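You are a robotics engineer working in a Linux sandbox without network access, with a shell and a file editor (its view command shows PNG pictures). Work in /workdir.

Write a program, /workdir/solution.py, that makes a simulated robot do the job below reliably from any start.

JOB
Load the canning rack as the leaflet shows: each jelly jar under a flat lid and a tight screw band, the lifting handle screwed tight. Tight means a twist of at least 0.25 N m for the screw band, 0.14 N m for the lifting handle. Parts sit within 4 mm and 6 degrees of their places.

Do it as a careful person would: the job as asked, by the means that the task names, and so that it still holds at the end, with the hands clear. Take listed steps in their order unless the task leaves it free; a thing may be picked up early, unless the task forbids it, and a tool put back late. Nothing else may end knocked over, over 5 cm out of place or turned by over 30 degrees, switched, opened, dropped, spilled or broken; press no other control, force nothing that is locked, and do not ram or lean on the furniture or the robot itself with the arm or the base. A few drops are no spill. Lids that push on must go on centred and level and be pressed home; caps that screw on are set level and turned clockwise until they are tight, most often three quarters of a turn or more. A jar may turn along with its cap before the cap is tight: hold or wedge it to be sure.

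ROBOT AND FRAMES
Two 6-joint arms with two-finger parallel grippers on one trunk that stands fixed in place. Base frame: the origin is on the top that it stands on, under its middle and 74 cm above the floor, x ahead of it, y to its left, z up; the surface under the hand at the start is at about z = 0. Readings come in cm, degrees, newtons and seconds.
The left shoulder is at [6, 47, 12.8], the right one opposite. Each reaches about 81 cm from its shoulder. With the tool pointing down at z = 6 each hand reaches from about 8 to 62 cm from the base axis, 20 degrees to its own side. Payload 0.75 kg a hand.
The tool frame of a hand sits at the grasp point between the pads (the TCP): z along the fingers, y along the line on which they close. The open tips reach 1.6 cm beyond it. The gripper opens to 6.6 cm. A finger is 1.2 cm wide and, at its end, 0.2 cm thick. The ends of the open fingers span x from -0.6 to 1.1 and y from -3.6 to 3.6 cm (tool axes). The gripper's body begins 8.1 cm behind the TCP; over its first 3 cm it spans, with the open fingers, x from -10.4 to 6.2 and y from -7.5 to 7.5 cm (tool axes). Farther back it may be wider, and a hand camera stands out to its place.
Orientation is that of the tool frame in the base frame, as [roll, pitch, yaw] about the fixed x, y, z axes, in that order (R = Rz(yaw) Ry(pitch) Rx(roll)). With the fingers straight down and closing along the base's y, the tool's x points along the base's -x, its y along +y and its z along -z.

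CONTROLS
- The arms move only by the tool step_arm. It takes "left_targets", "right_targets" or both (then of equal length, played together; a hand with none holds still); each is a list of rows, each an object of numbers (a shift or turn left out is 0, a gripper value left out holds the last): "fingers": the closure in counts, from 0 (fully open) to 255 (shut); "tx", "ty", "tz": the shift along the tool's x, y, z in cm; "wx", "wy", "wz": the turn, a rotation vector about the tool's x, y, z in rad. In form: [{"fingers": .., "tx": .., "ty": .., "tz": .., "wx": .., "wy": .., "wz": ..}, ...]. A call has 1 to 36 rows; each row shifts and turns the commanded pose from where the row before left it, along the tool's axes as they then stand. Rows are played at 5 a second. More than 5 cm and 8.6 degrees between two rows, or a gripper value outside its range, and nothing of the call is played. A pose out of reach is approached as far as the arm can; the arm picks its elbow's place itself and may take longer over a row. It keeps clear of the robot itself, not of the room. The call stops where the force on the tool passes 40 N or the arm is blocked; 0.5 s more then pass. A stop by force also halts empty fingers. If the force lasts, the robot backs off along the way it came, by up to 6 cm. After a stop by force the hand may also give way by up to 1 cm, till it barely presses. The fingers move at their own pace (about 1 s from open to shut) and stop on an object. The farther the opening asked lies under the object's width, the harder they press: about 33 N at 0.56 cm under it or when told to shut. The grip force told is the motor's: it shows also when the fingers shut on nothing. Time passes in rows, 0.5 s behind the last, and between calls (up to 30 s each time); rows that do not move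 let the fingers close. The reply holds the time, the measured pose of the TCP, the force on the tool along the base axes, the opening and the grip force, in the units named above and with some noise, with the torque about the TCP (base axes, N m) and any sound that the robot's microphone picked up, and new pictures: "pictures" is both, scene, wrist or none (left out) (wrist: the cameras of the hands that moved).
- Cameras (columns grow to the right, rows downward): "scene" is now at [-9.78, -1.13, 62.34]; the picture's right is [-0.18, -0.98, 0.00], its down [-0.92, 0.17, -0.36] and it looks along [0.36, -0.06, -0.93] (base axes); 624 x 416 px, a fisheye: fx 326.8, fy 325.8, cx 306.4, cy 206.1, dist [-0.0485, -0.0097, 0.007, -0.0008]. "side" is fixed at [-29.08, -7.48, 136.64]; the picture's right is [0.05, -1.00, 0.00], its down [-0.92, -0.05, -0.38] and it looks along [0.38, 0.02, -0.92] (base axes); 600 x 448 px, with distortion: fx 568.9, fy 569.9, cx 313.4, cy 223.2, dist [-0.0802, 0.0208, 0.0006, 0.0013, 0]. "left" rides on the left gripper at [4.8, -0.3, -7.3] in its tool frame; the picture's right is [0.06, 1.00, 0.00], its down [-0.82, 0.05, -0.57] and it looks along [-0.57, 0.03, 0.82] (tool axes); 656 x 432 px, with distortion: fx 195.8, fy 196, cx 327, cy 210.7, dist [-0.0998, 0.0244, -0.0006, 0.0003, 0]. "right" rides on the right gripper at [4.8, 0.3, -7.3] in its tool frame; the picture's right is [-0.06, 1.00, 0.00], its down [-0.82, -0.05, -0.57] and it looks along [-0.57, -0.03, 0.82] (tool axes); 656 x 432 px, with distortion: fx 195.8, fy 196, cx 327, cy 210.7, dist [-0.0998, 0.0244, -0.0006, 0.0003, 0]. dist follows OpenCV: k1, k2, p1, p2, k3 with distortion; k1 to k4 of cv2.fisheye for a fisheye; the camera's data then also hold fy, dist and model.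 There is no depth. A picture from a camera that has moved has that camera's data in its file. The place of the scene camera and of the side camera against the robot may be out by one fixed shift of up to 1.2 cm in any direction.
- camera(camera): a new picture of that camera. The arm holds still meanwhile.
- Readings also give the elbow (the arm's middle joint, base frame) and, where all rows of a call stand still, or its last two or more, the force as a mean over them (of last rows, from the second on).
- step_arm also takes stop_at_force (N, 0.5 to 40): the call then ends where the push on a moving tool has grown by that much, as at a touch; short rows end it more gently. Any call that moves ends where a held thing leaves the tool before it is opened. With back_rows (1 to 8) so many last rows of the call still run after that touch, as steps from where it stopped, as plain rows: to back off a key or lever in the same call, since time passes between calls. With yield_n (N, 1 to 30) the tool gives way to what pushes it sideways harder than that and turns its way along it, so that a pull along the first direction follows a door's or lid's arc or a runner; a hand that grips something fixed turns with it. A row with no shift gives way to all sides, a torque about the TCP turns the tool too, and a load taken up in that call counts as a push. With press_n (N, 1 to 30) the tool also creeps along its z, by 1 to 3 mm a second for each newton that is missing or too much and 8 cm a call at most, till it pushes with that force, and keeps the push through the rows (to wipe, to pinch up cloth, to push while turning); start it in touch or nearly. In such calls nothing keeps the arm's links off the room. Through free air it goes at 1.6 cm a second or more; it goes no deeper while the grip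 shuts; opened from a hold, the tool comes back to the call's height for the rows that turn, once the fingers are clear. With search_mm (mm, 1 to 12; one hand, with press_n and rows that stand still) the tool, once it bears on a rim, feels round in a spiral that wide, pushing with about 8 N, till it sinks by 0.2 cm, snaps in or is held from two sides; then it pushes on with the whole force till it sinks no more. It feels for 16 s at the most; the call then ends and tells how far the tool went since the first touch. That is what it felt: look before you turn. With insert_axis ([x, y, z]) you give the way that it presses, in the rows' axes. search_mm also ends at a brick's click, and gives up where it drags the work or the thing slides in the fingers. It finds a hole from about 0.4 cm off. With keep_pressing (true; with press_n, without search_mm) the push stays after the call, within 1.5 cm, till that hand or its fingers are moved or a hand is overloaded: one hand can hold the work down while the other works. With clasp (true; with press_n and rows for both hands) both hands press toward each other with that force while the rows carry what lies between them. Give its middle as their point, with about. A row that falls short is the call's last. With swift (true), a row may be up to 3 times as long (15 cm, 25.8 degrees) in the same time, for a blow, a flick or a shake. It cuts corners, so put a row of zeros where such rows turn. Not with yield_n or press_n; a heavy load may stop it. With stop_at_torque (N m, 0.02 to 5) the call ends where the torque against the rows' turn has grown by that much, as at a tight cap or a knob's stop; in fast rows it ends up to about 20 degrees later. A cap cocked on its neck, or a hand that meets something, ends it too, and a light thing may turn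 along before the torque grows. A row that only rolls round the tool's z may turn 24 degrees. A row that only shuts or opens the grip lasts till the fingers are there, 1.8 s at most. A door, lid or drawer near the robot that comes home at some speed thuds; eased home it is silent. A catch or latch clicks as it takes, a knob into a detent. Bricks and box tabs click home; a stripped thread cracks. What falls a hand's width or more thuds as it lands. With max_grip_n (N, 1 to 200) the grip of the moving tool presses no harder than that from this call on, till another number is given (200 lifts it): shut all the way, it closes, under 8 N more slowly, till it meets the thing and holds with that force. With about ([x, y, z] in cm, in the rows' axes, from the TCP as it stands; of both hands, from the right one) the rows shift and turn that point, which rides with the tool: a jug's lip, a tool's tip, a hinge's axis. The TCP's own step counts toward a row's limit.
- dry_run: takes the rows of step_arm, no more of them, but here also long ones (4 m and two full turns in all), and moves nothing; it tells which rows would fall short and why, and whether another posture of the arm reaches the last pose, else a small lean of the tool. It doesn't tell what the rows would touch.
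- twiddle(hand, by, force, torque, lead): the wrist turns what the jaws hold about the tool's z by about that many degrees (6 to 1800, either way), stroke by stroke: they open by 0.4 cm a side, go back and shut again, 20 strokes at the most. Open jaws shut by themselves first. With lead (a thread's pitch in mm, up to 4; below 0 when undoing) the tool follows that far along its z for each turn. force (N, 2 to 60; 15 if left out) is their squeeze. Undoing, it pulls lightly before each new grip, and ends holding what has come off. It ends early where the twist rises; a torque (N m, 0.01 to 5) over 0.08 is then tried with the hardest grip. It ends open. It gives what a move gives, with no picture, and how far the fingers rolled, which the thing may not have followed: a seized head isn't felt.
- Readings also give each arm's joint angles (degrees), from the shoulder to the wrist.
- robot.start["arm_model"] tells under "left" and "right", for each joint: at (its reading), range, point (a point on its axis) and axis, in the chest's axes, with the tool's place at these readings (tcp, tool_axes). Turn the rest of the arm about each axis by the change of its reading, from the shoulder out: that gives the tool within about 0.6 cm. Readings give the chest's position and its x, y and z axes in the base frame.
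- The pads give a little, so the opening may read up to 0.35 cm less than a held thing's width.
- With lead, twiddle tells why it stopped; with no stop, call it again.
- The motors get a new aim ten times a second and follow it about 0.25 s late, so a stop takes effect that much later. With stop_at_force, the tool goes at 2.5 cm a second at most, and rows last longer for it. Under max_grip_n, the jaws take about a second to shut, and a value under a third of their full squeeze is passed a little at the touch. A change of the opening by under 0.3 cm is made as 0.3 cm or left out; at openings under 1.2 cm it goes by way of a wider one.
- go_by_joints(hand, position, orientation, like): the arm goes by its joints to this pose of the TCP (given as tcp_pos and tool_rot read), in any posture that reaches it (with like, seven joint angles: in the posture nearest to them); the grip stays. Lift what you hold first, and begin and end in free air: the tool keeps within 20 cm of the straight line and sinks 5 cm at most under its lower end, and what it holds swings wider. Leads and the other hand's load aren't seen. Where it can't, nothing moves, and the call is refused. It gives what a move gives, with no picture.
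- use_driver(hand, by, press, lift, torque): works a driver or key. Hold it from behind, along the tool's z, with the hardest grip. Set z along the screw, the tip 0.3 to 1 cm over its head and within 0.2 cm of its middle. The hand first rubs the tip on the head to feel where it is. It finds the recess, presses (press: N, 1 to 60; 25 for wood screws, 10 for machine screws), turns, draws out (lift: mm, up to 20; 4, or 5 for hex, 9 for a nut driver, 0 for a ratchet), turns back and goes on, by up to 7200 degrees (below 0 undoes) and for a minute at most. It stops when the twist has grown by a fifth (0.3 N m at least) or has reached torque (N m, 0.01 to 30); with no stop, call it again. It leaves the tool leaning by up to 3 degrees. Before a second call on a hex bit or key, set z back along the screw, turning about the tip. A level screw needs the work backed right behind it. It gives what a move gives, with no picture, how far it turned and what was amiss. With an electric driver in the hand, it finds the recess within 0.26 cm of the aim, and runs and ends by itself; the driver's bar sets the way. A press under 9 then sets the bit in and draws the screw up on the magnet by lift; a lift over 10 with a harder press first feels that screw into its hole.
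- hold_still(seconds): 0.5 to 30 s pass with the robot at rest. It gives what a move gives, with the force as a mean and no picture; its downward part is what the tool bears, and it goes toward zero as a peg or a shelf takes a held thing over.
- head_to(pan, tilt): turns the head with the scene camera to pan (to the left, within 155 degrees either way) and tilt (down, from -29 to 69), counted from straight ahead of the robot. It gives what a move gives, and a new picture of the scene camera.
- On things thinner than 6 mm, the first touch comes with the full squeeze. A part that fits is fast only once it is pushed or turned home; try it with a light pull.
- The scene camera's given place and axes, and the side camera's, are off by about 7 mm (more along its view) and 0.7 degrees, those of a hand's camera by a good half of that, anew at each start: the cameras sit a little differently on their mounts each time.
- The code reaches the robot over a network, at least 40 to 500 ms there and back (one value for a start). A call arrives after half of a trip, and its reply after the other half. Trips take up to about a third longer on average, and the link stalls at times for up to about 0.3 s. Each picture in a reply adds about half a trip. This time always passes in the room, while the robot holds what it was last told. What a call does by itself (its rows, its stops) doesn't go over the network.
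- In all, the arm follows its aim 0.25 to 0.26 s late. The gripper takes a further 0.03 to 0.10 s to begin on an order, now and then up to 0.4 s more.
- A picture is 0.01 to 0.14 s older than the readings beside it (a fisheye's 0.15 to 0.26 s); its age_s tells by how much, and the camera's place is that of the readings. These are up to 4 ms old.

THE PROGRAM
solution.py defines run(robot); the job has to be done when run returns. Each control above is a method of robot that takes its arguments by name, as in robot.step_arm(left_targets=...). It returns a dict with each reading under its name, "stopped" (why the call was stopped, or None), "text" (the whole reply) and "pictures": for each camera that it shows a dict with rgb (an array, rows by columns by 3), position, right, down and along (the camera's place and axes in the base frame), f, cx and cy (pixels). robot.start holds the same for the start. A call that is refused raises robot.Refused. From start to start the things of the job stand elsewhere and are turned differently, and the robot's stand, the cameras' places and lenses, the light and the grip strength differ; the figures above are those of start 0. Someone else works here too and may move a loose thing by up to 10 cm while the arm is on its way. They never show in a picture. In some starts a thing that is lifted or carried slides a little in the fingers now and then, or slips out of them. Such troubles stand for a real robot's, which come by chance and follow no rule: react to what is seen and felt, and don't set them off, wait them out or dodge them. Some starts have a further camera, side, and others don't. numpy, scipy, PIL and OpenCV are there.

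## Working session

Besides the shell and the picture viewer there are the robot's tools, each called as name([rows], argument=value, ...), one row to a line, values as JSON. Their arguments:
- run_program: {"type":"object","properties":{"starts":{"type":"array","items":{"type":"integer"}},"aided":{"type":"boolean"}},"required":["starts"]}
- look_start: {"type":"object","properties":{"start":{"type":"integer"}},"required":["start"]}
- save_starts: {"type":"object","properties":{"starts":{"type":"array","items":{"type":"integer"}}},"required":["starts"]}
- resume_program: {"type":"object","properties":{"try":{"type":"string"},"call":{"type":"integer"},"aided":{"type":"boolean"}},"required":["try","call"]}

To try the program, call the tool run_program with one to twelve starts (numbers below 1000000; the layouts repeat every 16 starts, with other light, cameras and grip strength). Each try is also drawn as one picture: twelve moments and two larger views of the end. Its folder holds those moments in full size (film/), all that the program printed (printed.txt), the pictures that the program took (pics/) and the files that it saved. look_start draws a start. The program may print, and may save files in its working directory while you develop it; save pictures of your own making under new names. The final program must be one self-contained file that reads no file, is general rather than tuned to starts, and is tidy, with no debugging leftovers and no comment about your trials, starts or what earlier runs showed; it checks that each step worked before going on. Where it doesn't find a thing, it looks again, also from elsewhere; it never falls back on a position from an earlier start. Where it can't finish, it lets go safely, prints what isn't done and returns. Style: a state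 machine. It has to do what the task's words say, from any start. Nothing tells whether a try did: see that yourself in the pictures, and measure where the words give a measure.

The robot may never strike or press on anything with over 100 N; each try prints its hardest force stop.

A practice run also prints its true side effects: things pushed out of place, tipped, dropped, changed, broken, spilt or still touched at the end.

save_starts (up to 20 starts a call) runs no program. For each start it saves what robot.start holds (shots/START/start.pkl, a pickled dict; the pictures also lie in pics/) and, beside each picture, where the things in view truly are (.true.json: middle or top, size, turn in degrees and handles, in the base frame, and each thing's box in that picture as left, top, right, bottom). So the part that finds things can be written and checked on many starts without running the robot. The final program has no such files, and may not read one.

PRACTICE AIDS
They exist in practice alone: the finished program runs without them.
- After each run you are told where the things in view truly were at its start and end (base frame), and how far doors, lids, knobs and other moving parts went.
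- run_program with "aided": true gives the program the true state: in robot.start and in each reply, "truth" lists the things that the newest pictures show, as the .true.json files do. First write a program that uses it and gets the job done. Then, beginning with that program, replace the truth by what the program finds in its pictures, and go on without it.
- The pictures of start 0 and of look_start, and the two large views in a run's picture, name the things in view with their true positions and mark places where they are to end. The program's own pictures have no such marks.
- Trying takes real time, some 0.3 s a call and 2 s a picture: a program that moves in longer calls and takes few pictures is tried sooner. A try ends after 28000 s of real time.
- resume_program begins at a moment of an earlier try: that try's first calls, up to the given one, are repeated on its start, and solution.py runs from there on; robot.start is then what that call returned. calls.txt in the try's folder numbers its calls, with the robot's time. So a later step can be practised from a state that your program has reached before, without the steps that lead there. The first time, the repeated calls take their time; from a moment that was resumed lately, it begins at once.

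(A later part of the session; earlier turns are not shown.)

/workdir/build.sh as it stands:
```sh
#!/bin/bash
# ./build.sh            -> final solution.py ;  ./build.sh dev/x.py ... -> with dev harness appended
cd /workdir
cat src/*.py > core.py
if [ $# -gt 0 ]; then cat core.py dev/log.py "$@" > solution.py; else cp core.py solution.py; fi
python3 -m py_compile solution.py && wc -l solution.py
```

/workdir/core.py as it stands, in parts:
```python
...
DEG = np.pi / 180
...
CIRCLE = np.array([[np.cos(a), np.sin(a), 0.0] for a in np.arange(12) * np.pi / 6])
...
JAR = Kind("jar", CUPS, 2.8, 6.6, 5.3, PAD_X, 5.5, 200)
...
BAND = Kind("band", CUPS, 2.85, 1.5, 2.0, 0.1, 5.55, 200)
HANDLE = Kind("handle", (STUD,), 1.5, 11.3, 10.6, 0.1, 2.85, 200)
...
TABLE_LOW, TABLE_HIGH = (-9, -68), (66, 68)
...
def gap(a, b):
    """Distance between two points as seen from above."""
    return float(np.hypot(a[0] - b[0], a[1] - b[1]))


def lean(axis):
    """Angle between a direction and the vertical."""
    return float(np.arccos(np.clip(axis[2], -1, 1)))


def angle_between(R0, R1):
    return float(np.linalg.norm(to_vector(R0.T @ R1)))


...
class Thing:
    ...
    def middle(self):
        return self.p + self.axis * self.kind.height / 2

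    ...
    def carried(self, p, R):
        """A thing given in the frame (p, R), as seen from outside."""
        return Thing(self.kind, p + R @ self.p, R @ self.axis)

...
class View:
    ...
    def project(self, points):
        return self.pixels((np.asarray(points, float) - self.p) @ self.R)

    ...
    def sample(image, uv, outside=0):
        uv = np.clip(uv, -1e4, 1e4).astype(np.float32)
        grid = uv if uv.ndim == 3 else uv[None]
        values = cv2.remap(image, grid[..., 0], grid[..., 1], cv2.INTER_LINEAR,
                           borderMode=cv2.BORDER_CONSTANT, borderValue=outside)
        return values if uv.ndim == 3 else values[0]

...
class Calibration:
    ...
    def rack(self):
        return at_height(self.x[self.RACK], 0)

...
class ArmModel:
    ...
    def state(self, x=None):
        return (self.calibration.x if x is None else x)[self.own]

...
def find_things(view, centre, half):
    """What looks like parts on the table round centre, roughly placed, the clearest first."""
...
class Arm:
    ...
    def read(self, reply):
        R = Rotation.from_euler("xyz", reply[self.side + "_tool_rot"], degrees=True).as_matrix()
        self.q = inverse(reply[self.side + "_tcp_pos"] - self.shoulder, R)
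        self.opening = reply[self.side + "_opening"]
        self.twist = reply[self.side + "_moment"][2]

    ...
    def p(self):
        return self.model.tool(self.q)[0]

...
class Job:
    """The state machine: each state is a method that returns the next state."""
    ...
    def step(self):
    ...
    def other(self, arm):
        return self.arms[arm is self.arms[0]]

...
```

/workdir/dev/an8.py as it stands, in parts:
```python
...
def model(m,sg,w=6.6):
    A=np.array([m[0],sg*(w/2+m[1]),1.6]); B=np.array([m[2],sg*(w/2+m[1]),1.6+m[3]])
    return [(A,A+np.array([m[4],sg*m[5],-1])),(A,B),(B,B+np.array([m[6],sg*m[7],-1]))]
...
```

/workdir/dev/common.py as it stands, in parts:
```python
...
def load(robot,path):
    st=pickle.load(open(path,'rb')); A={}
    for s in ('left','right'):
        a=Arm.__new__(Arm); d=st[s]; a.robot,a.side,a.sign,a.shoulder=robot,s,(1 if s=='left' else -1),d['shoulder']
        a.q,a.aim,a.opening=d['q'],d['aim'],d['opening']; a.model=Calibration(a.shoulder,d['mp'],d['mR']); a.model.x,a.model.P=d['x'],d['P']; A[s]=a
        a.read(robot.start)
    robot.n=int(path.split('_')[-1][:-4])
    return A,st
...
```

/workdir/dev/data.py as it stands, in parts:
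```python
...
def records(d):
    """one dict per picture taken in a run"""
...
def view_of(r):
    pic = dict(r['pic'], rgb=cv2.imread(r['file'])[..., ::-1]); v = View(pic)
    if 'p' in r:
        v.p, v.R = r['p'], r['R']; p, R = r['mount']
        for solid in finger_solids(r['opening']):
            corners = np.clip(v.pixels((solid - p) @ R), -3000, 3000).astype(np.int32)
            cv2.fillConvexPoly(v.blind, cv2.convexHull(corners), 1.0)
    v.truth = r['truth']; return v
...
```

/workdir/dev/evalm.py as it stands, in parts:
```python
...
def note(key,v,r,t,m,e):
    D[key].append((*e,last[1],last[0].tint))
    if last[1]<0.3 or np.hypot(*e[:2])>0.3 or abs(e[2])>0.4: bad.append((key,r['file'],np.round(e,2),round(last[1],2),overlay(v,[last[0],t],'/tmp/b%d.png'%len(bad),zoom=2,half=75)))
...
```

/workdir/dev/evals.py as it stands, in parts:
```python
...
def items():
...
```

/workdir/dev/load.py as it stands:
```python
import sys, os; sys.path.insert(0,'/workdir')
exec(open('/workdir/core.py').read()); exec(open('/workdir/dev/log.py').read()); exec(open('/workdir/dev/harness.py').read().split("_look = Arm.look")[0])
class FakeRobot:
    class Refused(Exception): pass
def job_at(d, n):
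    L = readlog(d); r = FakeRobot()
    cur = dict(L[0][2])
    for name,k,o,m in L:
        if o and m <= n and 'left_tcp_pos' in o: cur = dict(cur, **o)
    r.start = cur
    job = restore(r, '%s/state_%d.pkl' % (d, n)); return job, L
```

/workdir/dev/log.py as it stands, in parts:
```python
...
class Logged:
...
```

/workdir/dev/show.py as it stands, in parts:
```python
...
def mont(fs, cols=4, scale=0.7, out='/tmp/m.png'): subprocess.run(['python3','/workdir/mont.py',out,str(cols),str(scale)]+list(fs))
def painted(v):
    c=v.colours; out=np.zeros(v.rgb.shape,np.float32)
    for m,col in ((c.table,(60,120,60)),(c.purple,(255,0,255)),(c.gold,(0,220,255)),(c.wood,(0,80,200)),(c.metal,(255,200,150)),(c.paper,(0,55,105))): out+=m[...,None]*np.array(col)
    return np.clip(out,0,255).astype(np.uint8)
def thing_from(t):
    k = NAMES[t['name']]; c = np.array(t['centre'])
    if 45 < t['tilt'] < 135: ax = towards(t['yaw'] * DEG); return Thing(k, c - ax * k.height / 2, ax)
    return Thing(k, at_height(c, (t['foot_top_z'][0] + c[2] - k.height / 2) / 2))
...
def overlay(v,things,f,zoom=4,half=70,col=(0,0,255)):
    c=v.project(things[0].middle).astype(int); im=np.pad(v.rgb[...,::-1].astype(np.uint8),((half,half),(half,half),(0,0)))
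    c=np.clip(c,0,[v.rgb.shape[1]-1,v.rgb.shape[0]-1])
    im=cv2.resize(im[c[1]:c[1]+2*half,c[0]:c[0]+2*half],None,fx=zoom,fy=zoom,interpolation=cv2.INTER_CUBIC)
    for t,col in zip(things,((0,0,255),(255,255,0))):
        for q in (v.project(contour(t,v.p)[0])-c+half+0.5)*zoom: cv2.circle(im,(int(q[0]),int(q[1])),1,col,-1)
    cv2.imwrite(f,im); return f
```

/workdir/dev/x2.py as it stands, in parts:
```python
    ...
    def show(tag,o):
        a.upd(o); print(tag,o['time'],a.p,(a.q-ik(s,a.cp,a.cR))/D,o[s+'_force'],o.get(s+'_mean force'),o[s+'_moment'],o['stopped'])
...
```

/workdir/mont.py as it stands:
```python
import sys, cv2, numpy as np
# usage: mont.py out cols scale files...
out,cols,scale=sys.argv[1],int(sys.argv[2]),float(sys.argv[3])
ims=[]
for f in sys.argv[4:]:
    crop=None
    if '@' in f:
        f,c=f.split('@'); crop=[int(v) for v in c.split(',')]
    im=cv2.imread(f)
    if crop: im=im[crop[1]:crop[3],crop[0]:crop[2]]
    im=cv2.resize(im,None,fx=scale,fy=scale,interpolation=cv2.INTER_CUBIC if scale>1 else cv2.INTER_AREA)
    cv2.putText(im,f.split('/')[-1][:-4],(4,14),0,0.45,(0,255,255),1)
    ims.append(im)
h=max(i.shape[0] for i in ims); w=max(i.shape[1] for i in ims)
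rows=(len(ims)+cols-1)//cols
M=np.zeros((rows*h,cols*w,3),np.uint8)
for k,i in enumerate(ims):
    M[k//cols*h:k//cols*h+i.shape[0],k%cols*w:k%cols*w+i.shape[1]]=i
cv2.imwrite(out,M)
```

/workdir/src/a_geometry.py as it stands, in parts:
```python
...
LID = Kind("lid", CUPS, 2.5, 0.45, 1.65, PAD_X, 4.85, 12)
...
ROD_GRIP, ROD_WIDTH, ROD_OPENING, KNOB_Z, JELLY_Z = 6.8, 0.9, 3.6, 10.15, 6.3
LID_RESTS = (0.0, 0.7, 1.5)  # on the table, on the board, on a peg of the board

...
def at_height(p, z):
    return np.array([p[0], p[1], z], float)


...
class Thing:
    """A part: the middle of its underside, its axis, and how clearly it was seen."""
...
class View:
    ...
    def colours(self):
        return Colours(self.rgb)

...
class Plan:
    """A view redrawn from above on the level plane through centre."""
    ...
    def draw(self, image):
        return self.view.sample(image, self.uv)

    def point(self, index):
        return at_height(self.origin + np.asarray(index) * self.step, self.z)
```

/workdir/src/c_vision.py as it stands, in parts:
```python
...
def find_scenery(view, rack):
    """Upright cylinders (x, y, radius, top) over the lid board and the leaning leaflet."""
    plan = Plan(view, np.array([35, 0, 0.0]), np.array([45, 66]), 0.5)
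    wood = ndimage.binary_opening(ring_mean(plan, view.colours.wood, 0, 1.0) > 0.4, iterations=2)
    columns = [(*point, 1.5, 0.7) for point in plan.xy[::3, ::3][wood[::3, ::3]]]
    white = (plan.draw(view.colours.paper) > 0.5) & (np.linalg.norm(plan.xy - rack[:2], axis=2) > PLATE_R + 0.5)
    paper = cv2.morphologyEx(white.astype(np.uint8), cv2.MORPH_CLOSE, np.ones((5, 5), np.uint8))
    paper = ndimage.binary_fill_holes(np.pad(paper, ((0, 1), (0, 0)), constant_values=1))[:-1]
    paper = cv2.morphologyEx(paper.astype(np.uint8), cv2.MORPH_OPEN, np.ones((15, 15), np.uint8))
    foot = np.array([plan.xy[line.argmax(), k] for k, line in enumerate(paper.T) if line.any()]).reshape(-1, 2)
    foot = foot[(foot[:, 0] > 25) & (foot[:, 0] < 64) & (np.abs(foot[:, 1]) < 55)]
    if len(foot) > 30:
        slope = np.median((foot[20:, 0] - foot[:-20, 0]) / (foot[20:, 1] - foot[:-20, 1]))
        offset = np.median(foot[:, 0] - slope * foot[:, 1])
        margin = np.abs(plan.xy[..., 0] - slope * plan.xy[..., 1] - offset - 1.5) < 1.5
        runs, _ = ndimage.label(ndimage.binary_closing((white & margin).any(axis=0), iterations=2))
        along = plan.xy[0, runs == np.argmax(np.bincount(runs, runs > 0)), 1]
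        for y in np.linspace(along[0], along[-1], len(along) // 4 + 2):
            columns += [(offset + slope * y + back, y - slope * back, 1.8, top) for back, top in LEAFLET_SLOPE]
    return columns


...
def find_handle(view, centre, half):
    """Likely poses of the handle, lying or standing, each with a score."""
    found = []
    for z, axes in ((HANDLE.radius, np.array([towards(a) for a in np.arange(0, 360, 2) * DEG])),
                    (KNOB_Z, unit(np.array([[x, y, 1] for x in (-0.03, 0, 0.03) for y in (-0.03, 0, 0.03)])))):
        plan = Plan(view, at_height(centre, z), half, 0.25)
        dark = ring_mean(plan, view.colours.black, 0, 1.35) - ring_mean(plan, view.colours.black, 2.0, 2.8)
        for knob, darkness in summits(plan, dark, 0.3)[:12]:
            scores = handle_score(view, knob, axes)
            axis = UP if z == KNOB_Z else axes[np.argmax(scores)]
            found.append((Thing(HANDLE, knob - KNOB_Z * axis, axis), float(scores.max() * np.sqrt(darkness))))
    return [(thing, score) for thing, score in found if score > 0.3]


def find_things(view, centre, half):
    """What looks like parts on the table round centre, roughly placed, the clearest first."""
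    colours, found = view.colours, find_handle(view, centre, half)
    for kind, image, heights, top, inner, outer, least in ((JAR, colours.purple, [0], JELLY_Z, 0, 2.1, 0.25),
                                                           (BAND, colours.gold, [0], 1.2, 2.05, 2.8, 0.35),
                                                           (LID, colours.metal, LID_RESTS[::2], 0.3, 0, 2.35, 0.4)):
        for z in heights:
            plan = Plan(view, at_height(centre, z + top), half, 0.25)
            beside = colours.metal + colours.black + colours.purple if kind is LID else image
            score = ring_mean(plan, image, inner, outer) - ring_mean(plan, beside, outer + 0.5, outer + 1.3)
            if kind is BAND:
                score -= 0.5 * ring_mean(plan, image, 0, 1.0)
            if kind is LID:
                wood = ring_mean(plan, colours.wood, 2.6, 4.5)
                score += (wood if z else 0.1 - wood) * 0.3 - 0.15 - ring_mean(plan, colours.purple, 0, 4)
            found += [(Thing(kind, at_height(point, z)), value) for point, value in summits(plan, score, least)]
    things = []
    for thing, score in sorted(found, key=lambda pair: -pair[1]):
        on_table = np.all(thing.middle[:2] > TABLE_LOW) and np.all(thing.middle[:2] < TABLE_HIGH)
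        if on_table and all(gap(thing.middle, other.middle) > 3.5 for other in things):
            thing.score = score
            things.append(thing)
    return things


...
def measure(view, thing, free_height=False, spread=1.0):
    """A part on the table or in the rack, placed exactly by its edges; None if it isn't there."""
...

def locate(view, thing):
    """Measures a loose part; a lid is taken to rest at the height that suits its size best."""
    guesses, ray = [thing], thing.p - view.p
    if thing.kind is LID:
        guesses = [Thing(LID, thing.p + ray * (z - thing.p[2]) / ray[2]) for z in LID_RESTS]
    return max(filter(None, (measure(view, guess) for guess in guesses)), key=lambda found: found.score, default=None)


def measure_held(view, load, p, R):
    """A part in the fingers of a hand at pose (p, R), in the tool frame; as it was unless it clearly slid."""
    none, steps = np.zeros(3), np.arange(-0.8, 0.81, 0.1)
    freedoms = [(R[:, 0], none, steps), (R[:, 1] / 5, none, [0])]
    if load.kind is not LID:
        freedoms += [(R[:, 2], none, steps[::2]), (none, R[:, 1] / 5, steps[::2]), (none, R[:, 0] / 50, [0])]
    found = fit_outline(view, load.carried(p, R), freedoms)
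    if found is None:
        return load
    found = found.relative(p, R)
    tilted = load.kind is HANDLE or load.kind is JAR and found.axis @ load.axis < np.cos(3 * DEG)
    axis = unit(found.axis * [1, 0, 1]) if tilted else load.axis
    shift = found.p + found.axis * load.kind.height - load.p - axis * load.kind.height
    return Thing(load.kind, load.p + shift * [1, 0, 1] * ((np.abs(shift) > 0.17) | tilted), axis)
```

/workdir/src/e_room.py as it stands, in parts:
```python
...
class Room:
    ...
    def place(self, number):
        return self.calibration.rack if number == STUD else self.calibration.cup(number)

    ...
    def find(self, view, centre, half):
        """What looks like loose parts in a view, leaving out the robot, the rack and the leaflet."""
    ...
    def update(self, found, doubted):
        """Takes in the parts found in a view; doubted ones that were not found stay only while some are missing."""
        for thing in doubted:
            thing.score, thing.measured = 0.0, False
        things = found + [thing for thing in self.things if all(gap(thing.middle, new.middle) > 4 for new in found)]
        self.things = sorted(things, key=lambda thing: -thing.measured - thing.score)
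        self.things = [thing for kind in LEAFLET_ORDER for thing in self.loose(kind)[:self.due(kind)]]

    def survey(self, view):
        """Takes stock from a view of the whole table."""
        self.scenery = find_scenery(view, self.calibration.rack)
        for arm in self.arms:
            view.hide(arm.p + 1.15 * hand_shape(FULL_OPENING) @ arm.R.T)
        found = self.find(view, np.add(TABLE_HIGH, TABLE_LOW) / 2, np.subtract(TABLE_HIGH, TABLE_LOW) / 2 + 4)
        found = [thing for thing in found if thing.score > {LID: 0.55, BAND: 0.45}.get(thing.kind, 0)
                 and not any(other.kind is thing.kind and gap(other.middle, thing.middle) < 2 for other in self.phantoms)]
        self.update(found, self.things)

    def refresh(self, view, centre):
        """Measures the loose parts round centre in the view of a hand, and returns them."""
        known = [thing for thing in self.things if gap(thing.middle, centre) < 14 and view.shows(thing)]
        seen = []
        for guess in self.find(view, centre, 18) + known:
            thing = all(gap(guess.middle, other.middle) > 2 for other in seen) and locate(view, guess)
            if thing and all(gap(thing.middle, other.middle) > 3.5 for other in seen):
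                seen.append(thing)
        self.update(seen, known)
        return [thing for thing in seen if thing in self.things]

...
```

```bash
cd /workdir && python3 - <<'EOF'
import re
def sub(f,a,b,n=1):
    s=open(f).read(); assert s.count(a)>=1,(f,a); open(f,'w').write(s.replace(a,b) if n==0 else s.replace(a,b,n))
sub('src/a_geometry.py','LID_RESTS = (0.0, 0.7, 1.5)  # on the table, on the board, on a peg of the board','BOARD_Z, LID_RESTS = 0.7, (0.0, 1.5)  # a lid rests on the table or on a peg of the board')
sub('src/c_vision.py','LID_RESTS[::2]','LID_RESTS')
sub('src/c_vision.py','columns = [(*point, 1.5, 0.7) for','columns = [(*point, 1.5, BOARD_Z) for')
sub('src/c_vision.py','''def locate(view, thing):
    """Measures a loose part; a lid is taken to rest at the height that suits its size best."""
    guesses, ray = [thing], thing.p - view.p
    if thing.kind is LID:
        guesses = [Thing(LID, thing.p + ray * (z - thing.p[2]) / ray[2]) for z in LID_RESTS]
    return max(filter(None, (measure(view, guess) for guess in guesses)), key=lambda found: found.score, default=None)
''','''def over_board(view, point):
    """Whether a point lies amid the wood of the lid board."""
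    plan = Plan(view, at_height(point, BOARD_Z), 8, 0.4)
    wood = plan.xy[ndimage.binary_opening(plan.draw(view.colours.wood) * plan.seen > 0.5)].astype(np.float32)
    return len(wood) > 20 and cv2.pointPolygonTest(cv2.convexHull(wood), tuple(point[:2].tolist()), True) > -1


def locate(view, thing):
    """Measures a loose part; a lid is taken to rest at the height that suits its size and its surroundings."""
    spread, ray = 1.0 if thing.measured else 2.0, thing.p - view.p
    if thing.kind is not LID:
        return measure(view, thing, spread=spread)
    lids = [measure(view, Thing(LID, thing.p + ray * (z - thing.p[2]) / ray[2]), spread=spread) for z in LID_RESTS]
    return max(filter(None, lids), key=lambda lid: lid.score + 0.25 * (over_board(view, lid.p) == (lid.p[2] > 0)), default=None)
''')
EOF
./build.sh && time python3 dev/evals.py hand 2>&1 | tail -50
```

```text
1904 solution.py
POSE /018_start100/pics/329_right.png lid other [ 30.2  -41.4    1.49] [0. 0. 1.] [ 30.79 -42.43   0.  ] [0. 0. 1.] 0.79
POSE /018_start100/pics/361_right.png lid other [ 30.5  -49.4    1.49] [0. 0. 1.] [ 31.18 -50.9    0.  ] [0. 0. 1.] 0.77
MISS s/018_start101/pics/114_left.png jar target [-1.4 22.3  3.3]
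MISS s/018_start101/pics/117_left.png jar target [-1.4 22.3  3.3]
POSE /018_start102/pics/193_right.png lid other [ 30.5  -16.7    1.49] [0. 0. 1.] [ 30.85 -17.     0.  ] [0. 0. 1.] 0.74
MISS s/018_start102/pics/259_left.png lid target [12.1   9.9   0.21]
MISS s/018_start102/pics/315_left.png lid target [12.    9.9   0.21]
MISS s/018_start102/pics/380_left.png lid target [12.   10.1   0.21]
POSE /018_start103/pics/220_right.png lid target [ 30.6  -19.2    1.49] [0. 0. 1.] [ 30.79 -19.2    0.  ] [0. 0. 1.] 0.86
POSE /018_start103/pics/247_right.png lid other [ 31.   -43.2    1.49] [0. 0. 1.] [ 31.59 -44.34   0.  ] [0. 0. 1.] 0.73
MISS s/018_start104/pics/266_left.png lid target [15.2  -6.9   0.21]
MISS s/018_start104/pics/381_left.png lid target [15.2  -7.    0.21]
MISS s/018_start104/pics/821_left.png handle target [ 6.9  24.8   5.68]
POSE /018_start105/pics/240_right.png lid other [ 44.3  -30.8    1.49] [0. 0. 1.] [ 45.42 -31.83   0.  ] [0. 0. 1.] 0.81
POSE /018_start105/pics/242_right.png lid other [ 44.3  -30.8    1.49] [0. 0. 1.] [ 45.67 -32.     0.  ] [0. 0. 1.] 0.80
POSE /018_start105/pics/373_right.png lid target [ 44.3  -31.3    1.49] [0. 0. 1.] [ 44.73 -31.52   0.  ] [0. 0. 1.] 0.92
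MISS s/018_start105/pics/859_left.png handle target [34.3  38.7   5.68]
RACK /workdir/runs/018_start106/pics/004_scene.png [34.8 12.   0. ] [31.9 11.1  1.7]
POSE /018_start106/pics/253_right.png lid other [ 38.1  -29.7    1.49] [0. 0. 1.] [ 38.89 -30.58   0.  ] [0. 0. 1.] 0.98
POSE /018_start107/pics/303_right.png lid other [ 32.4  -45.4    1.49] [0. 0. 1.] [ 33.03 -46.52   0.  ] [0. 0. 1.] 0.90
POSE /018_start107/pics/332_right.png lid other [ 32.4  -45.4    1.49] [0. 0. 1.] [ 33.02 -46.4    0.  ] [0. 0. 1.] 0.80
292 views 0.2 s each
band other 90 err [0.09 0.28 0.45] score [0.6  0.81 1.   1.1 ]
band target 79 err [0.08 0.17 0.45] score [1. 1. 1. 1.]
handle other 18 err [0.22 0.26 0.29] score [0.64 0.72 0.81 0.89]
handle target 16 err [0.08 0.22 0.27] score [0.78 0.79 0.84 0.87]
jar other 18 err [0.14 0.21 0.24] score [0.76 0.9  0.98 1.01]
jar target 80 err [0.08 0.15 0.27] score [1. 1. 1. 1.]
lid other 52 err [0.07 1.18 1.82] score [0.73 0.8  0.99 1.03]
lid target 82 err [0.08 0.16 0.48] score [0.82 0.95 0.99 1.  ]
rack 23 err [0.89 2.44 3.04] score [1. 1. 1. 1.]
real	1m4.108s
user	1m2.179s
sys	0m3.069s
```

```bash
cd /workdir && cat > dev/lidh.py <<'EOF'
exec(open('/workdir/dev/show.py').read())
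fs=[]
for k,a in enumerate(sys.argv[1:]):
    d,n,x,y=a.split(':'); r=[r for r in records('/workdir/runs/'+d) if os.path.basename(r['file']).startswith(n)][0]; v=view_of(r)
    t=min([thing_from(t) for t in r['truth'] if t['name']=='flat lid'],key=lambda t:gap(t.p,[float(x),float(y)])); ray=t.p-v.p
    ms=[measure(v,Thing(LID,t.p+ray*(z-t.p[2])/ray[2])) for z in LID_RESTS]
    print(a,t.p,'cam',v.p,[m and (m.p,round(m.score,2),over_board(v,m.p)) for m in ms])
    print('   coarse',[(x.kind.name,x.middle.round(1),round(x.score,2)) for x in find_things(v,t.middle,6)])
    f='/tmp/s%d.png'%k; overlay(v,[m for m in ms if m] or [t],f,zoom=3,half=80); fs.append(f)
    f='/tmp/t%d.png'%k; v.rgb=painted(v)[...,::-1].astype(np.float32); overlay(v,[m for m in ms if m] or [t],f,zoom=3,half=80); fs.append(f)
mont(fs,4,0.8)
EOF
python3 dev/lidh.py 018_start103:220:30.6:-19.2 018_start105:373:44.3:-31.3 018_start106:253:38.1:-29.7 018_start107:303:32.4:-45.4 018_start102:259:12:10 018_start104:266:15:-7
```

```text
018_start103:220:30.6:-19.2 [ 30.6  -19.2    1.49] cam [ 27.58 -22.01  18.31] [(array([ 30.79, -19.2 ,   0.  ]), np.float64(0.86), False), (array([ 30.63, -19.22,   1.5 ]), np.float64(0.99), False)]
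   coarse [('lid', array([ 30.6, -19.2,   1.7]), 0.88)]
018_start105:373:44.3:-31.3 [ 44.3  -31.3    1.49] cam [ 39.7  -32.01  18.54] [(array([ 44.68, -31.51,   0.  ]), np.float64(0.93), True), (array([ 44.33, -31.36,   1.5 ]), np.float64(0.95), False)]
   coarse [('lid', array([ 44.3, -31.3,   1.7]), 0.87)]
018_start106:253:38.1:-29.7 [ 38.1  -29.7    1.49] cam [ 29.96 -17.51  18.82] [(array([ 38.89, -30.58,   0.  ]), np.float64(0.98), False), (array([ 38.03, -29.7 ,   1.5 ]), np.float64(1.0), False)]
   coarse [('lid', array([ 38.1, -29.4,   1.7]), 0.8)]
018_start107:303:32.4:-45.4 [ 32.4  -45.4    1.49] cam [ 27.38 -31.6   18.17] [(array([ 33.03, -46.52,   0.  ]), np.float64(0.9), False), (array([ 32.41, -45.45,   1.5 ]), np.float64(0.98), False)]
   coarse [('lid', array([ 32.4, -44.9,   1.7]), 0.72)]
018_start102:259:12:10 [12.1   9.9  -0.01] cam [11.14 14.04 10.25] [(array([12.21,  9.84,  0.  ]), np.float64(0.82), False), None]
   coarse [('handle', array([11.6, 12.6,  5.6]), 0.41)]
018_start104:266:15:-7 [15.2  -6.9  -0.01] cam [14.31 -2.27 10.73] [(array([15.24, -6.86,  0.  ]), np.float64(0.9), False), None]
   coarse []
```

View /tmp/m.png

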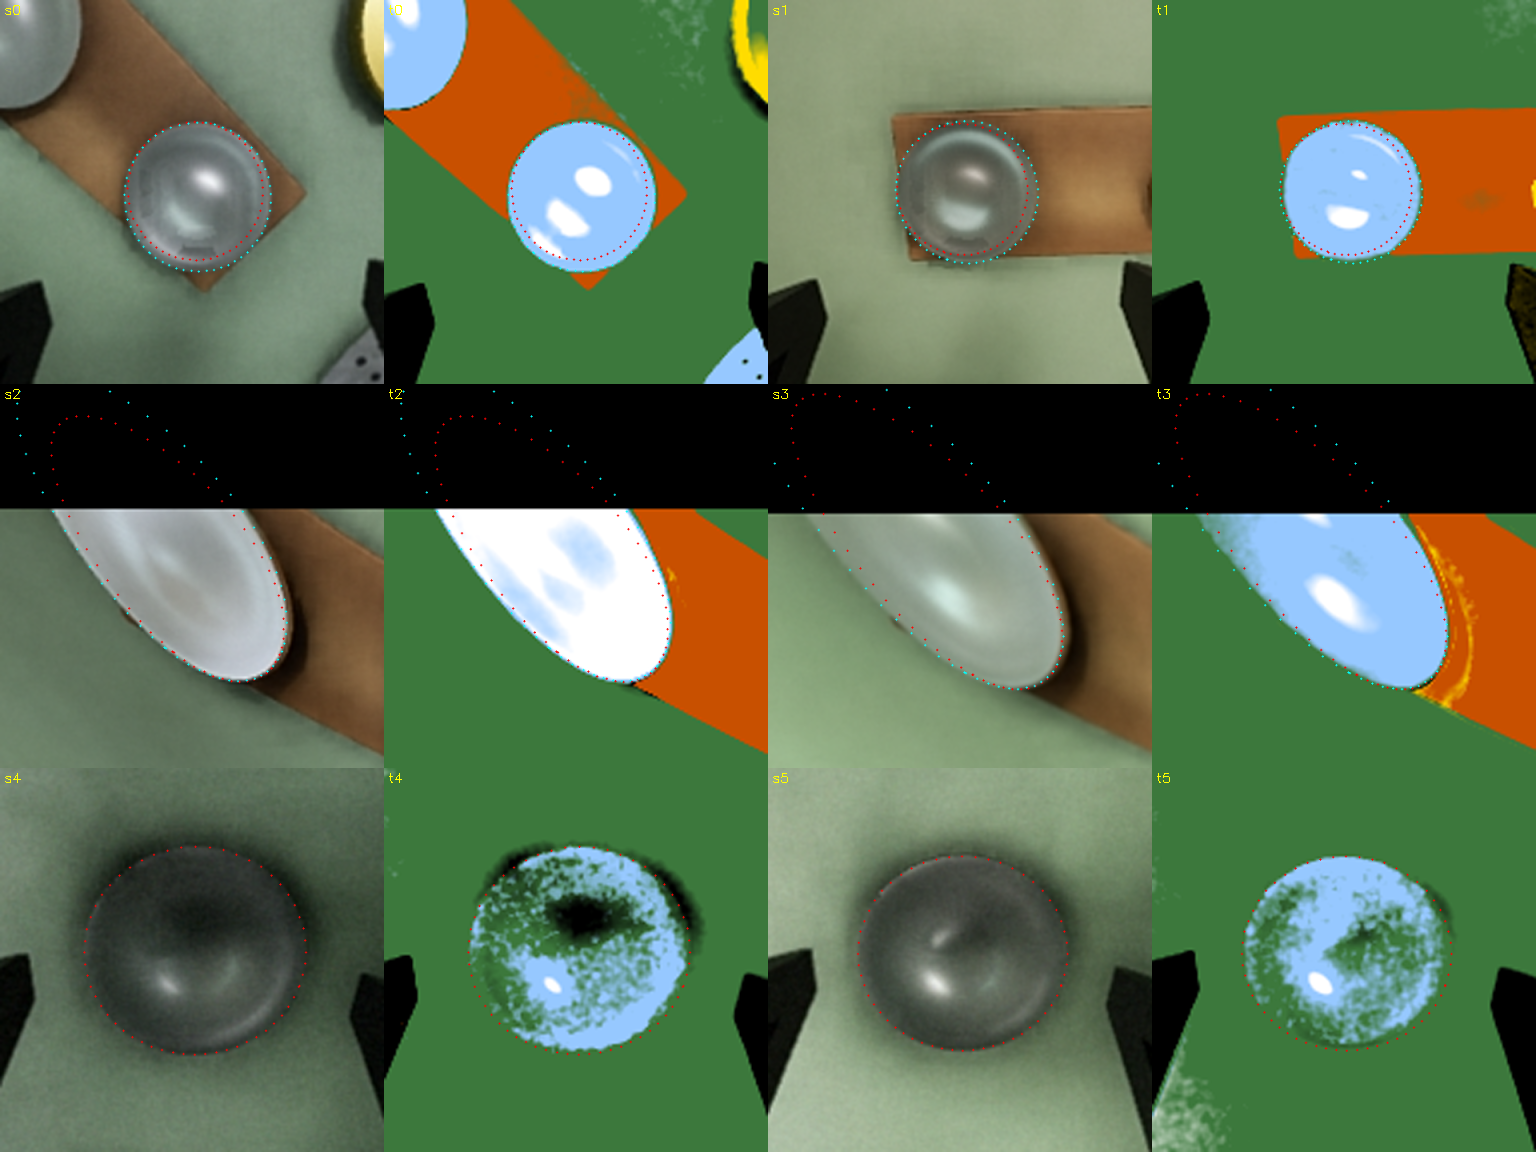

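```bash
cd /workdir && cat > dev/ed.py <<'EOF'
def sub(f,a,b,n=1):
    f='/workdir/'+f; s=open(f).read(); assert s.count(a)>=1,(f,a); assert n==0 or s.count(a)==1,('many',f,a); open(f,'w').write(s.replace(a,b))
def between(f,a,b,new):
    f='/workdir/'+f; s=open(f).read(); assert s.count(a)==1,(f,a,s.count(a)); i=s.index(a); j=s.index(b,i+1) if b else len(s); open(f,'w').write(s[:i]+new+s[j:])
EOF
python3 - <<'EOF'
exec(open('/workdir/dev/ed.py').read())
between('src/c_vision.py','def over_board(','def measure_held(','''def locate(view, thing):
    """Measures a loose part; a lid is taken to rest at the height that suits its size and the wood round it."""
    def merit(lid):
        wood = view.sample(view.colours.wood, view.project(lid.p + (LID.radius + 0.5) * CIRCLE))
        return lid.score + 0.15 * ((wood.mean() > 0.12) == (lid.p[2] > 0))

    if thing.kind is not LID:
        return measure(view, thing, spread=2.0)
    ray = thing.p - view.p
    lids = (measure(view, Thing(LID, thing.p + ray * (z - thing.p[2]) / ray[2]), spread=2.0) for z in LID_RESTS)
    return max(filter(None, lids), key=merit, default=None)


''')
sub('src/c_vision.py','if score > 0.3]','if score > 0.25]')
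sub('src/c_vision.py','2.1, 0.25),','2.1, 0.1),')
sub('src/c_vision.py','2.8, 0.35),','2.8, 0.3),')
sub('src/c_vision.py','2.35, 0.4)):','2.35, 0.2)):')
between('src/c_vision.py','''    things = []
    for thing, score in sorted''','''

# ----''','''    for thing, score in found:
        thing.score = score
    return [thing for thing, _ in found if np.all(thing.middle[:2] > TABLE_LOW) and np.all(thing.middle[:2] < TABLE_HIGH)]


def distinct(things):
    """The clearest of parts that are found in the same place."""
    kept = []
    for thing in sorted(things, key=lambda thing: -thing.score):
        if all(gap(thing.middle, other.middle) > 3.5 for other in kept):
            kept.append(thing)
    return kept
''')
sub('src/c_vision.py','"""What looks like parts on the table round centre, roughly placed, the clearest first."""','"""What might be parts on the table round centre, roughly placed."""')
sub('src/e_room.py','''        found = [thing for thing in found if thing.score > {LID: 0.55, BAND: 0.45}.get(thing.kind, 0)
                 and not''','''        found = [thing for thing in distinct(found) if thing.score > {JAR: 0.25, LID: 0.55, BAND: 0.45, HANDLE: 0.3}[thing.kind]
                 and not''')
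between('src/e_room.py','''        seen = []
''','''        self.update(seen, known)''','''        seen = distinct(filter(None, (locate(view, guess) for guess in self.find(view, centre, 18) + known)))
''')
EOF
./build.sh && time python3 dev/evals.py hand 2>&1 | tail -50
```

```text
1902 solution.py
FALSE /018_start100/pics/061_right.png lid [12.02 18.73  0.23] 0.71
FALSE /018_start100/pics/146_right.png lid [12.01 18.12  0.23] 0.63
FALSE /018_start100/pics/227_right.png lid [12.03 18.21  0.23] 0.67
FALSE s/018_start102/pics/072_left.png handle [29.12 20.72  1.5 ] 0.61
FALSE s/018_start105/pics/032_left.png lid [54.68 13.06  1.73] 0.72
FALSE s/018_start105/pics/032_left.png lid [52.41 25.98  1.73] 0.61
RACK /workdir/runs/018_start106/pics/004_scene.png [34.8 12.   0. ] [31.9 11.1  1.7]
292 views 0.3 s each
band other 92 err [0.09 0.28 0.45] score [0.6  0.72 1.   1.1 ]
band target 79 err [0.08 0.17 0.45] score [1. 1. 1. 1.]
false handle 1 err [0.61 0.61 0.61] score [0.61 0.61 0.61 0.61]
false lid 5 err [0.67 0.72 0.72] score [0.61 0.62 0.67 0.72]
handle other 18 err [0.22 0.26 0.29] score [0.64 0.72 0.81 0.89]
handle target 18 err [0.08 0.21 0.27] score [0.78 0.8  0.84 0.88]
jar other 21 err [0.13 0.2  0.24] score [0.68 0.85 0.97 1.01]
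jar target 82 err [0.08 0.15 0.27] score [0.96 1.   1.   1.  ]
lid other 55 err [0.06 0.17 0.25] score [0.61 0.86 0.99 1.03]
lid target 87 err [0.08 0.16 0.28] score [0.8  0.93 0.99 1.  ]
rack 23 err [0.89 2.44 3.04] score [1. 1. 1. 1.]
real	1m33.796s
user	1m31.139s
sys	0m4.385s
```

```bash
cd /workdir && python3 - <<'EOF'
exec(open('/workdir/dev/ed.py').read())
sub('src/e_room.py','''        seen = distinct(filter(None, (locate(view, guess) for guess in self.find(view, centre, 18) + known)))
''','''        located = [(locate(view, guess), guess in known) for guess in self.find(view, centre, 18) + known]
        seen = distinct(thing for thing, expected in located if thing and (expected or thing.score > 0.76))
''')
EOF
cat > dev/harness.py <<'EOF'
RESUME = None
VERBOSE = True
STOP_AT = None
G = {}
NAMES = {'homemade jelly jar': JAR, 'flat lid': LID, 'screw band': BAND, 'lifting handle': HANDLE}
def say(*a):
    if VERBOSE: print('   ', G['robot'].n, *a)
def plain(t): return None if t is None else (t.kind.name, t.p.copy(), t.axis.copy(), t.score, t.measured)
KIND = {k.name: k for k in (JAR, LID, BAND, HANDLE)}
def unplain(t):
    if t is None: return None
    x = Thing(KIND[t[0]], t[1], t[2]); x.score, x.measured = t[3:]; return x
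def freeze(v, job):
    if isinstance(v, Thing): return ('@thing', plain(v), next((i for i, t in enumerate(job.room.things) if t is v), None))
    if isinstance(v, Kind): return ('@kind', v.name)
    if isinstance(v, Arm): return ('@arm', job.arms.index(v))
    if callable(v) and hasattr(v, '__self__'): return ('@state', v.__name__)
    if isinstance(v, (list, set, tuple)): return ('@' + type(v).__name__, [freeze(x, job) for x in v])
    if isinstance(v, dict): return ('@' + type(v).__name__, [(freeze(a, job), freeze(b, job)) for a, b in v.items()])
    return v
def thaw(v, job, things=None):
    if not (isinstance(v, tuple) and v and isinstance(v[0], str) and v[0][0] == '@'): return v
    t = v[0][1:]
    if t == 'thing': return things[v[2]] if things and v[2] is not None else unplain(v[1])
    if t == 'kind': return KIND[v[1]]
    if t == 'arm': return job.arms[v[1]]
    if t == 'state': return getattr(job, v[1])
    if t in ('dict', 'Counter'): return (dict if t == 'dict' else Counter)({thaw(a, job, things): thaw(b, job, things) for a, b in v[1]})
    return dict(list=list, set=set, tuple=tuple)[t](thaw(x, job, things) for x in v[1])
def snapshot(job):
    f = lambda o, skip: {k: freeze(v, job) for k, v in vars(o).items() if k not in skip and not isinstance(v, View)}
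    return dict(job=f(job, ('robot', 'calibration', 'arms', 'room')), room=f(job.room, ('calibration', 'arms')), cal=(job.calibration.x.copy(), job.calibration.P.copy()),
                arms=[f(a, ('robot', 'model')) for a in job.arms], mounts=[(a.model.mount_p, a.model.mount_R) for a in job.arms], start=G['start'])
def restore(robot, path):
    st = pickle.load(open(path, 'rb')); now = robot.start; robot.start = G['start'] = st['start']; job = Job(robot)
    job.calibration.x, job.calibration.P = st['cal']
    for k, v in st['room'].items(): setattr(job.room, k, thaw(v, job))
    for k, v in st['job'].items(): setattr(job, k, thaw(v, job, job.room.things))
    for a, d, m in zip(job.arms, st['arms'], st['mounts']):
        for k, v in d.items(): setattr(a, k, thaw(v, job))
        a.model.mount_p, a.model.mount_R = m; a.read(now)
    robot.n = int(path.split('_')[-1][:-4]); return job
# ---- hooks
import sys as _sys
def caller(n=2): return _sys._getframe(n).f_code.co_name
def reading(arm, key): return np.array(G['robot'].last[arm.side + '_' + key])
def off_truth(t):
    T = [x for x in G['robot'].truth or [] if NAMES.get(x['name']) is t.kind]
    if not T: return ''
    x = min(T, key=lambda x: np.linalg.norm(x['centre'] - t.middle)); d = t.middle - x['centre']
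    return 'err %s tilt %.1f/%.1f%s' % (d, lean(t.axis) / DEG, x['tilt'], ' BIG' if np.hypot(*d[:2]) > 0.4 or abs(d[2]) > 0.5 else '')
def brief(t): return None if t is None else '%s %s %.2f %s' % (t.kind.name, t.p, t.score, off_truth(t))
def hook(owner, name, after):
    old = getattr(owner, name) if owner else globals()[name]
    def new(*a, **k):
        who, n = caller(), G['robot'].n; before = a[0].p if isinstance(a[0], Arm) else None
        r = old(*a, **k); after(dict(r=r, who=who, calls=G['robot'].n - n, before=before), *a, **k); return r
    if owner: setattr(owner, name, new)
    else: globals()[name] = new
def _look(h, arm):
    v = h['r']; arm.robot.note('view', dict(tag=h['who'], state=G['job'].state.__name__, side=arm.side, p=v.p, R=v.R, tool=(arm.p, arm.R), opening=arm.opening, q=arm.q, x=arm.model.calibration.x.copy(),
                                mount=arm.model.mount(), load=plain(arm.load), number=G['job'].number), None)
hook(Arm, 'look', _look)
def _check(h, arm, view):
    c = arm.model.calibration; arm.robot.note('placed', dict(p=view.p, R=view.R, tool=(arm.p, arm.R), ok=h['r'], x=c.x.copy()), None)
    T = [x['centre'][:2] for x in G['robot'].truth or [] if x['name'] == 'canning rack']
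    say('rack', h['r'], c.rack[:2], '%.1f' % (c.rack_turn / DEG), c.rack[:2] - T[0] if T else '')
hook(Arm, 'check_rack', _check)
hook(Arm, 'settle', lambda h, arm, p, R, *a, **k: say('settle', arm.side, p, 'from', h['before'] - p, 'to', arm.p - p, 'tilt %.1f' % (angle_between(R, arm.R) / DEG), 'calls', h['calls']))
hook(Arm, 'creep', lambda h, arm, p, R, *a, **k: say('creep left %.2f' % h['r'], p, 'miss', arm.p - p, 'F', reading(arm, 'force'), 'calls', h['calls']))
hook(Arm, 'set_fingers', lambda h, arm, opening, **k: opening < 1 and say('grip', arm.side, arm.opening, reading(arm, 'gripper_force'), 'moved', arm.p - h['before'], 'M', reading(arm, 'moment')))
hook(Arm, 'screw', lambda h, arm, axis, roll, force: say('screw q6 %.0f' % (arm.q[5] / DEG), 'off', (arm.p - axis)[:2], 'z %.2f' % arm.p[2], 'f', force, 'F', reading(arm, 'force'), 'twist', arm.twist, 'open', arm.opening))
hook(Arm, 'follow', lambda h, arm, path, rest=0, free=True: rest == 2 and say('two hands turner', arm.twist, 'holder', reading(G['job'].other(arm), 'moment')[2], 'F', reading(arm, 'force')))
hook(None, 'measure', lambda h, view, thing, **k: h['who'] in ('see_part', 'put_in_rack') and say('measure', thing.kind.name, thing.p, '->', brief(h['r'])))
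hook(Job, 'spot_again', lambda h, job, arm, thing: say('spot', thing.p, '->', brief(h['r'])))
hook(None, 'measure_held', lambda h, view, load, p, R: say('held', 'unseen' if h['r'] is load else 'shift %s' % (h['r'].p - load.p), 'axis', h['r'].axis, off_truth(h['r'].carried(p, R))))
hook(Room, 'survey', lambda h, room, view: [say('   survey', brief(t)) for t in room.things])
def run(robot):
    robot = G['robot'] = Logged(robot)
    G['start'] = {k: ({c: dict(p, rgb=p['rgb'][:4, :4]) for c, p in v.items()} if k == 'pictures' else v) for k, v in robot.start.items()}
    job = G['job'] = restore(robot, RESUME) if RESUME else Job(robot)
    if RESUME and 'prepare' in globals(): prepare(job)
    while job.state:
        name = job.state.__name__
        if name not in ('choose', 'deliver'):
            print(robot.n, 't=%.0f' % robot.time, name, job.arm and job.arm.side, job.thing and job.thing.kind.name, job.number, flush=True)
        pickle.dump(snapshot(job), open('state_%d.pkl' % robot.n, 'wb'))
        if STOP_AT and STOP_AT(job): print('STOP_AT'); return
        try:
            job.step()
        except Exception:
            print(traceback.format_exc()); return
    print('END calls', robot.n, 'time', robot.time, 'troubles', job.troubles)
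EOF
cat > dev/cfg.py <<'EOF'
STOP_AT = lambda job: job.troubles > 7
EOF
sed -i 's/.split("_look = Arm.look")/.split("# ---- hooks")/' dev/load.py; rm dev/cheat.py
./build.sh dev/harness.py dev/cfg.py; python3 -m pyflakes core.py 2>&1 | head; ls runs | tail -3; ls runs/018_start100 | head -20; head -c 1500 runs/018_start100/printed.txt
```

```text
2026 solution.py
python3.13: No module named pyflakes
018_start106
018_start107
019_start0
calls.txt
film
film.png
log.pkl
pics
printed.txt
solution.py
state_0.pkl
state_117.pkl
state_119.pkl
state_132.pkl
state_159.pkl
state_160.pkl
state_175.pkl
state_190.pkl
state_192.pkl
state_20.pkl
state_205.pkl
state_223.pkl
state_224.pkl
0 t=0 survey None None None
3 t=7 calibrate None None None
    5 rack True [ 34.2 -10.3] 0.0
    7 rack True [ 34.2 -10.3] -0.0
    9 rack True [ 34.2 -10.3] -0.1
    11 rack True [ 34.2  -10.29] -0.3
    14 rack True [ 34.2  -10.29] -0.3
    16 rack True [ 34.2 -10.3] -0.3
    18 rack True [ 34.2  -10.29] -0.3
    20 rack True [ 34.2 -10.3] -0.2
20 t=41 fetch left jar 2
    22 truth homemade jelly jar [36.3, 8.2, 3.3] yaw -175.0 tilt 0 expected [36.3  8.2  3.3]
    24 truth homemade jelly jar [36.3, 8.2, 3.3] yaw -175.0 tilt 0 expected [36.3  8.2  3.3]
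    26 settle left [36.47  7.99  9.02] from [-0.04  0.19  0.  ] to [ 0.01 -0.03 -0.14] tilt 0.2 calls 2
    32 creep -0.02262356924252007 [36.47  7.99  5.3 ] miss [ 0.04 -0.   -0.02] F [-0.5  0.   3.2]
    33 grip left 5.51 32.7 moved [ 0.03 -0.01 -0.03] M [ 0.08 -0.25  0.  ]
34 t=56 relay left jar 2
    37 held off [ 0.06 -0.09  0.1 ] tilt 1 vs 0.7
    38 settle left [17.08  0.68  6.05] from [ 0.05 -0.03 -0.11] to [ 0.05 -0.03 -0.11] tilt 0.4 calls 0
    42 creep 0.21097126492116725 [17.08  0.68  5.15] miss [0.06 0.   0.21] F [ 0.6 -0.2 15. ]
47 t=76 fetch right jar 3
    49 truth homemade jelly jar [17.0, 1.1, 3.3] yaw 161.0 tilt 0 expected [17.   1.1  3.3]
    51 truth homemade jelly jar [17.0, 1.1, 3.3] yaw 161.0 tilt 0 expected [17.   1.1  3.3]
    52 settle right [17.06  1.36  8.95] from [-0.06 -0.19  0.  ] to [ 0.05 -0.01 -0.17] tilt 0.6 calls 1
    58 creep -0.06462944906689216 [17.06  1.36  5.3 ] miss [ 0.03 -0.02 -0.
```

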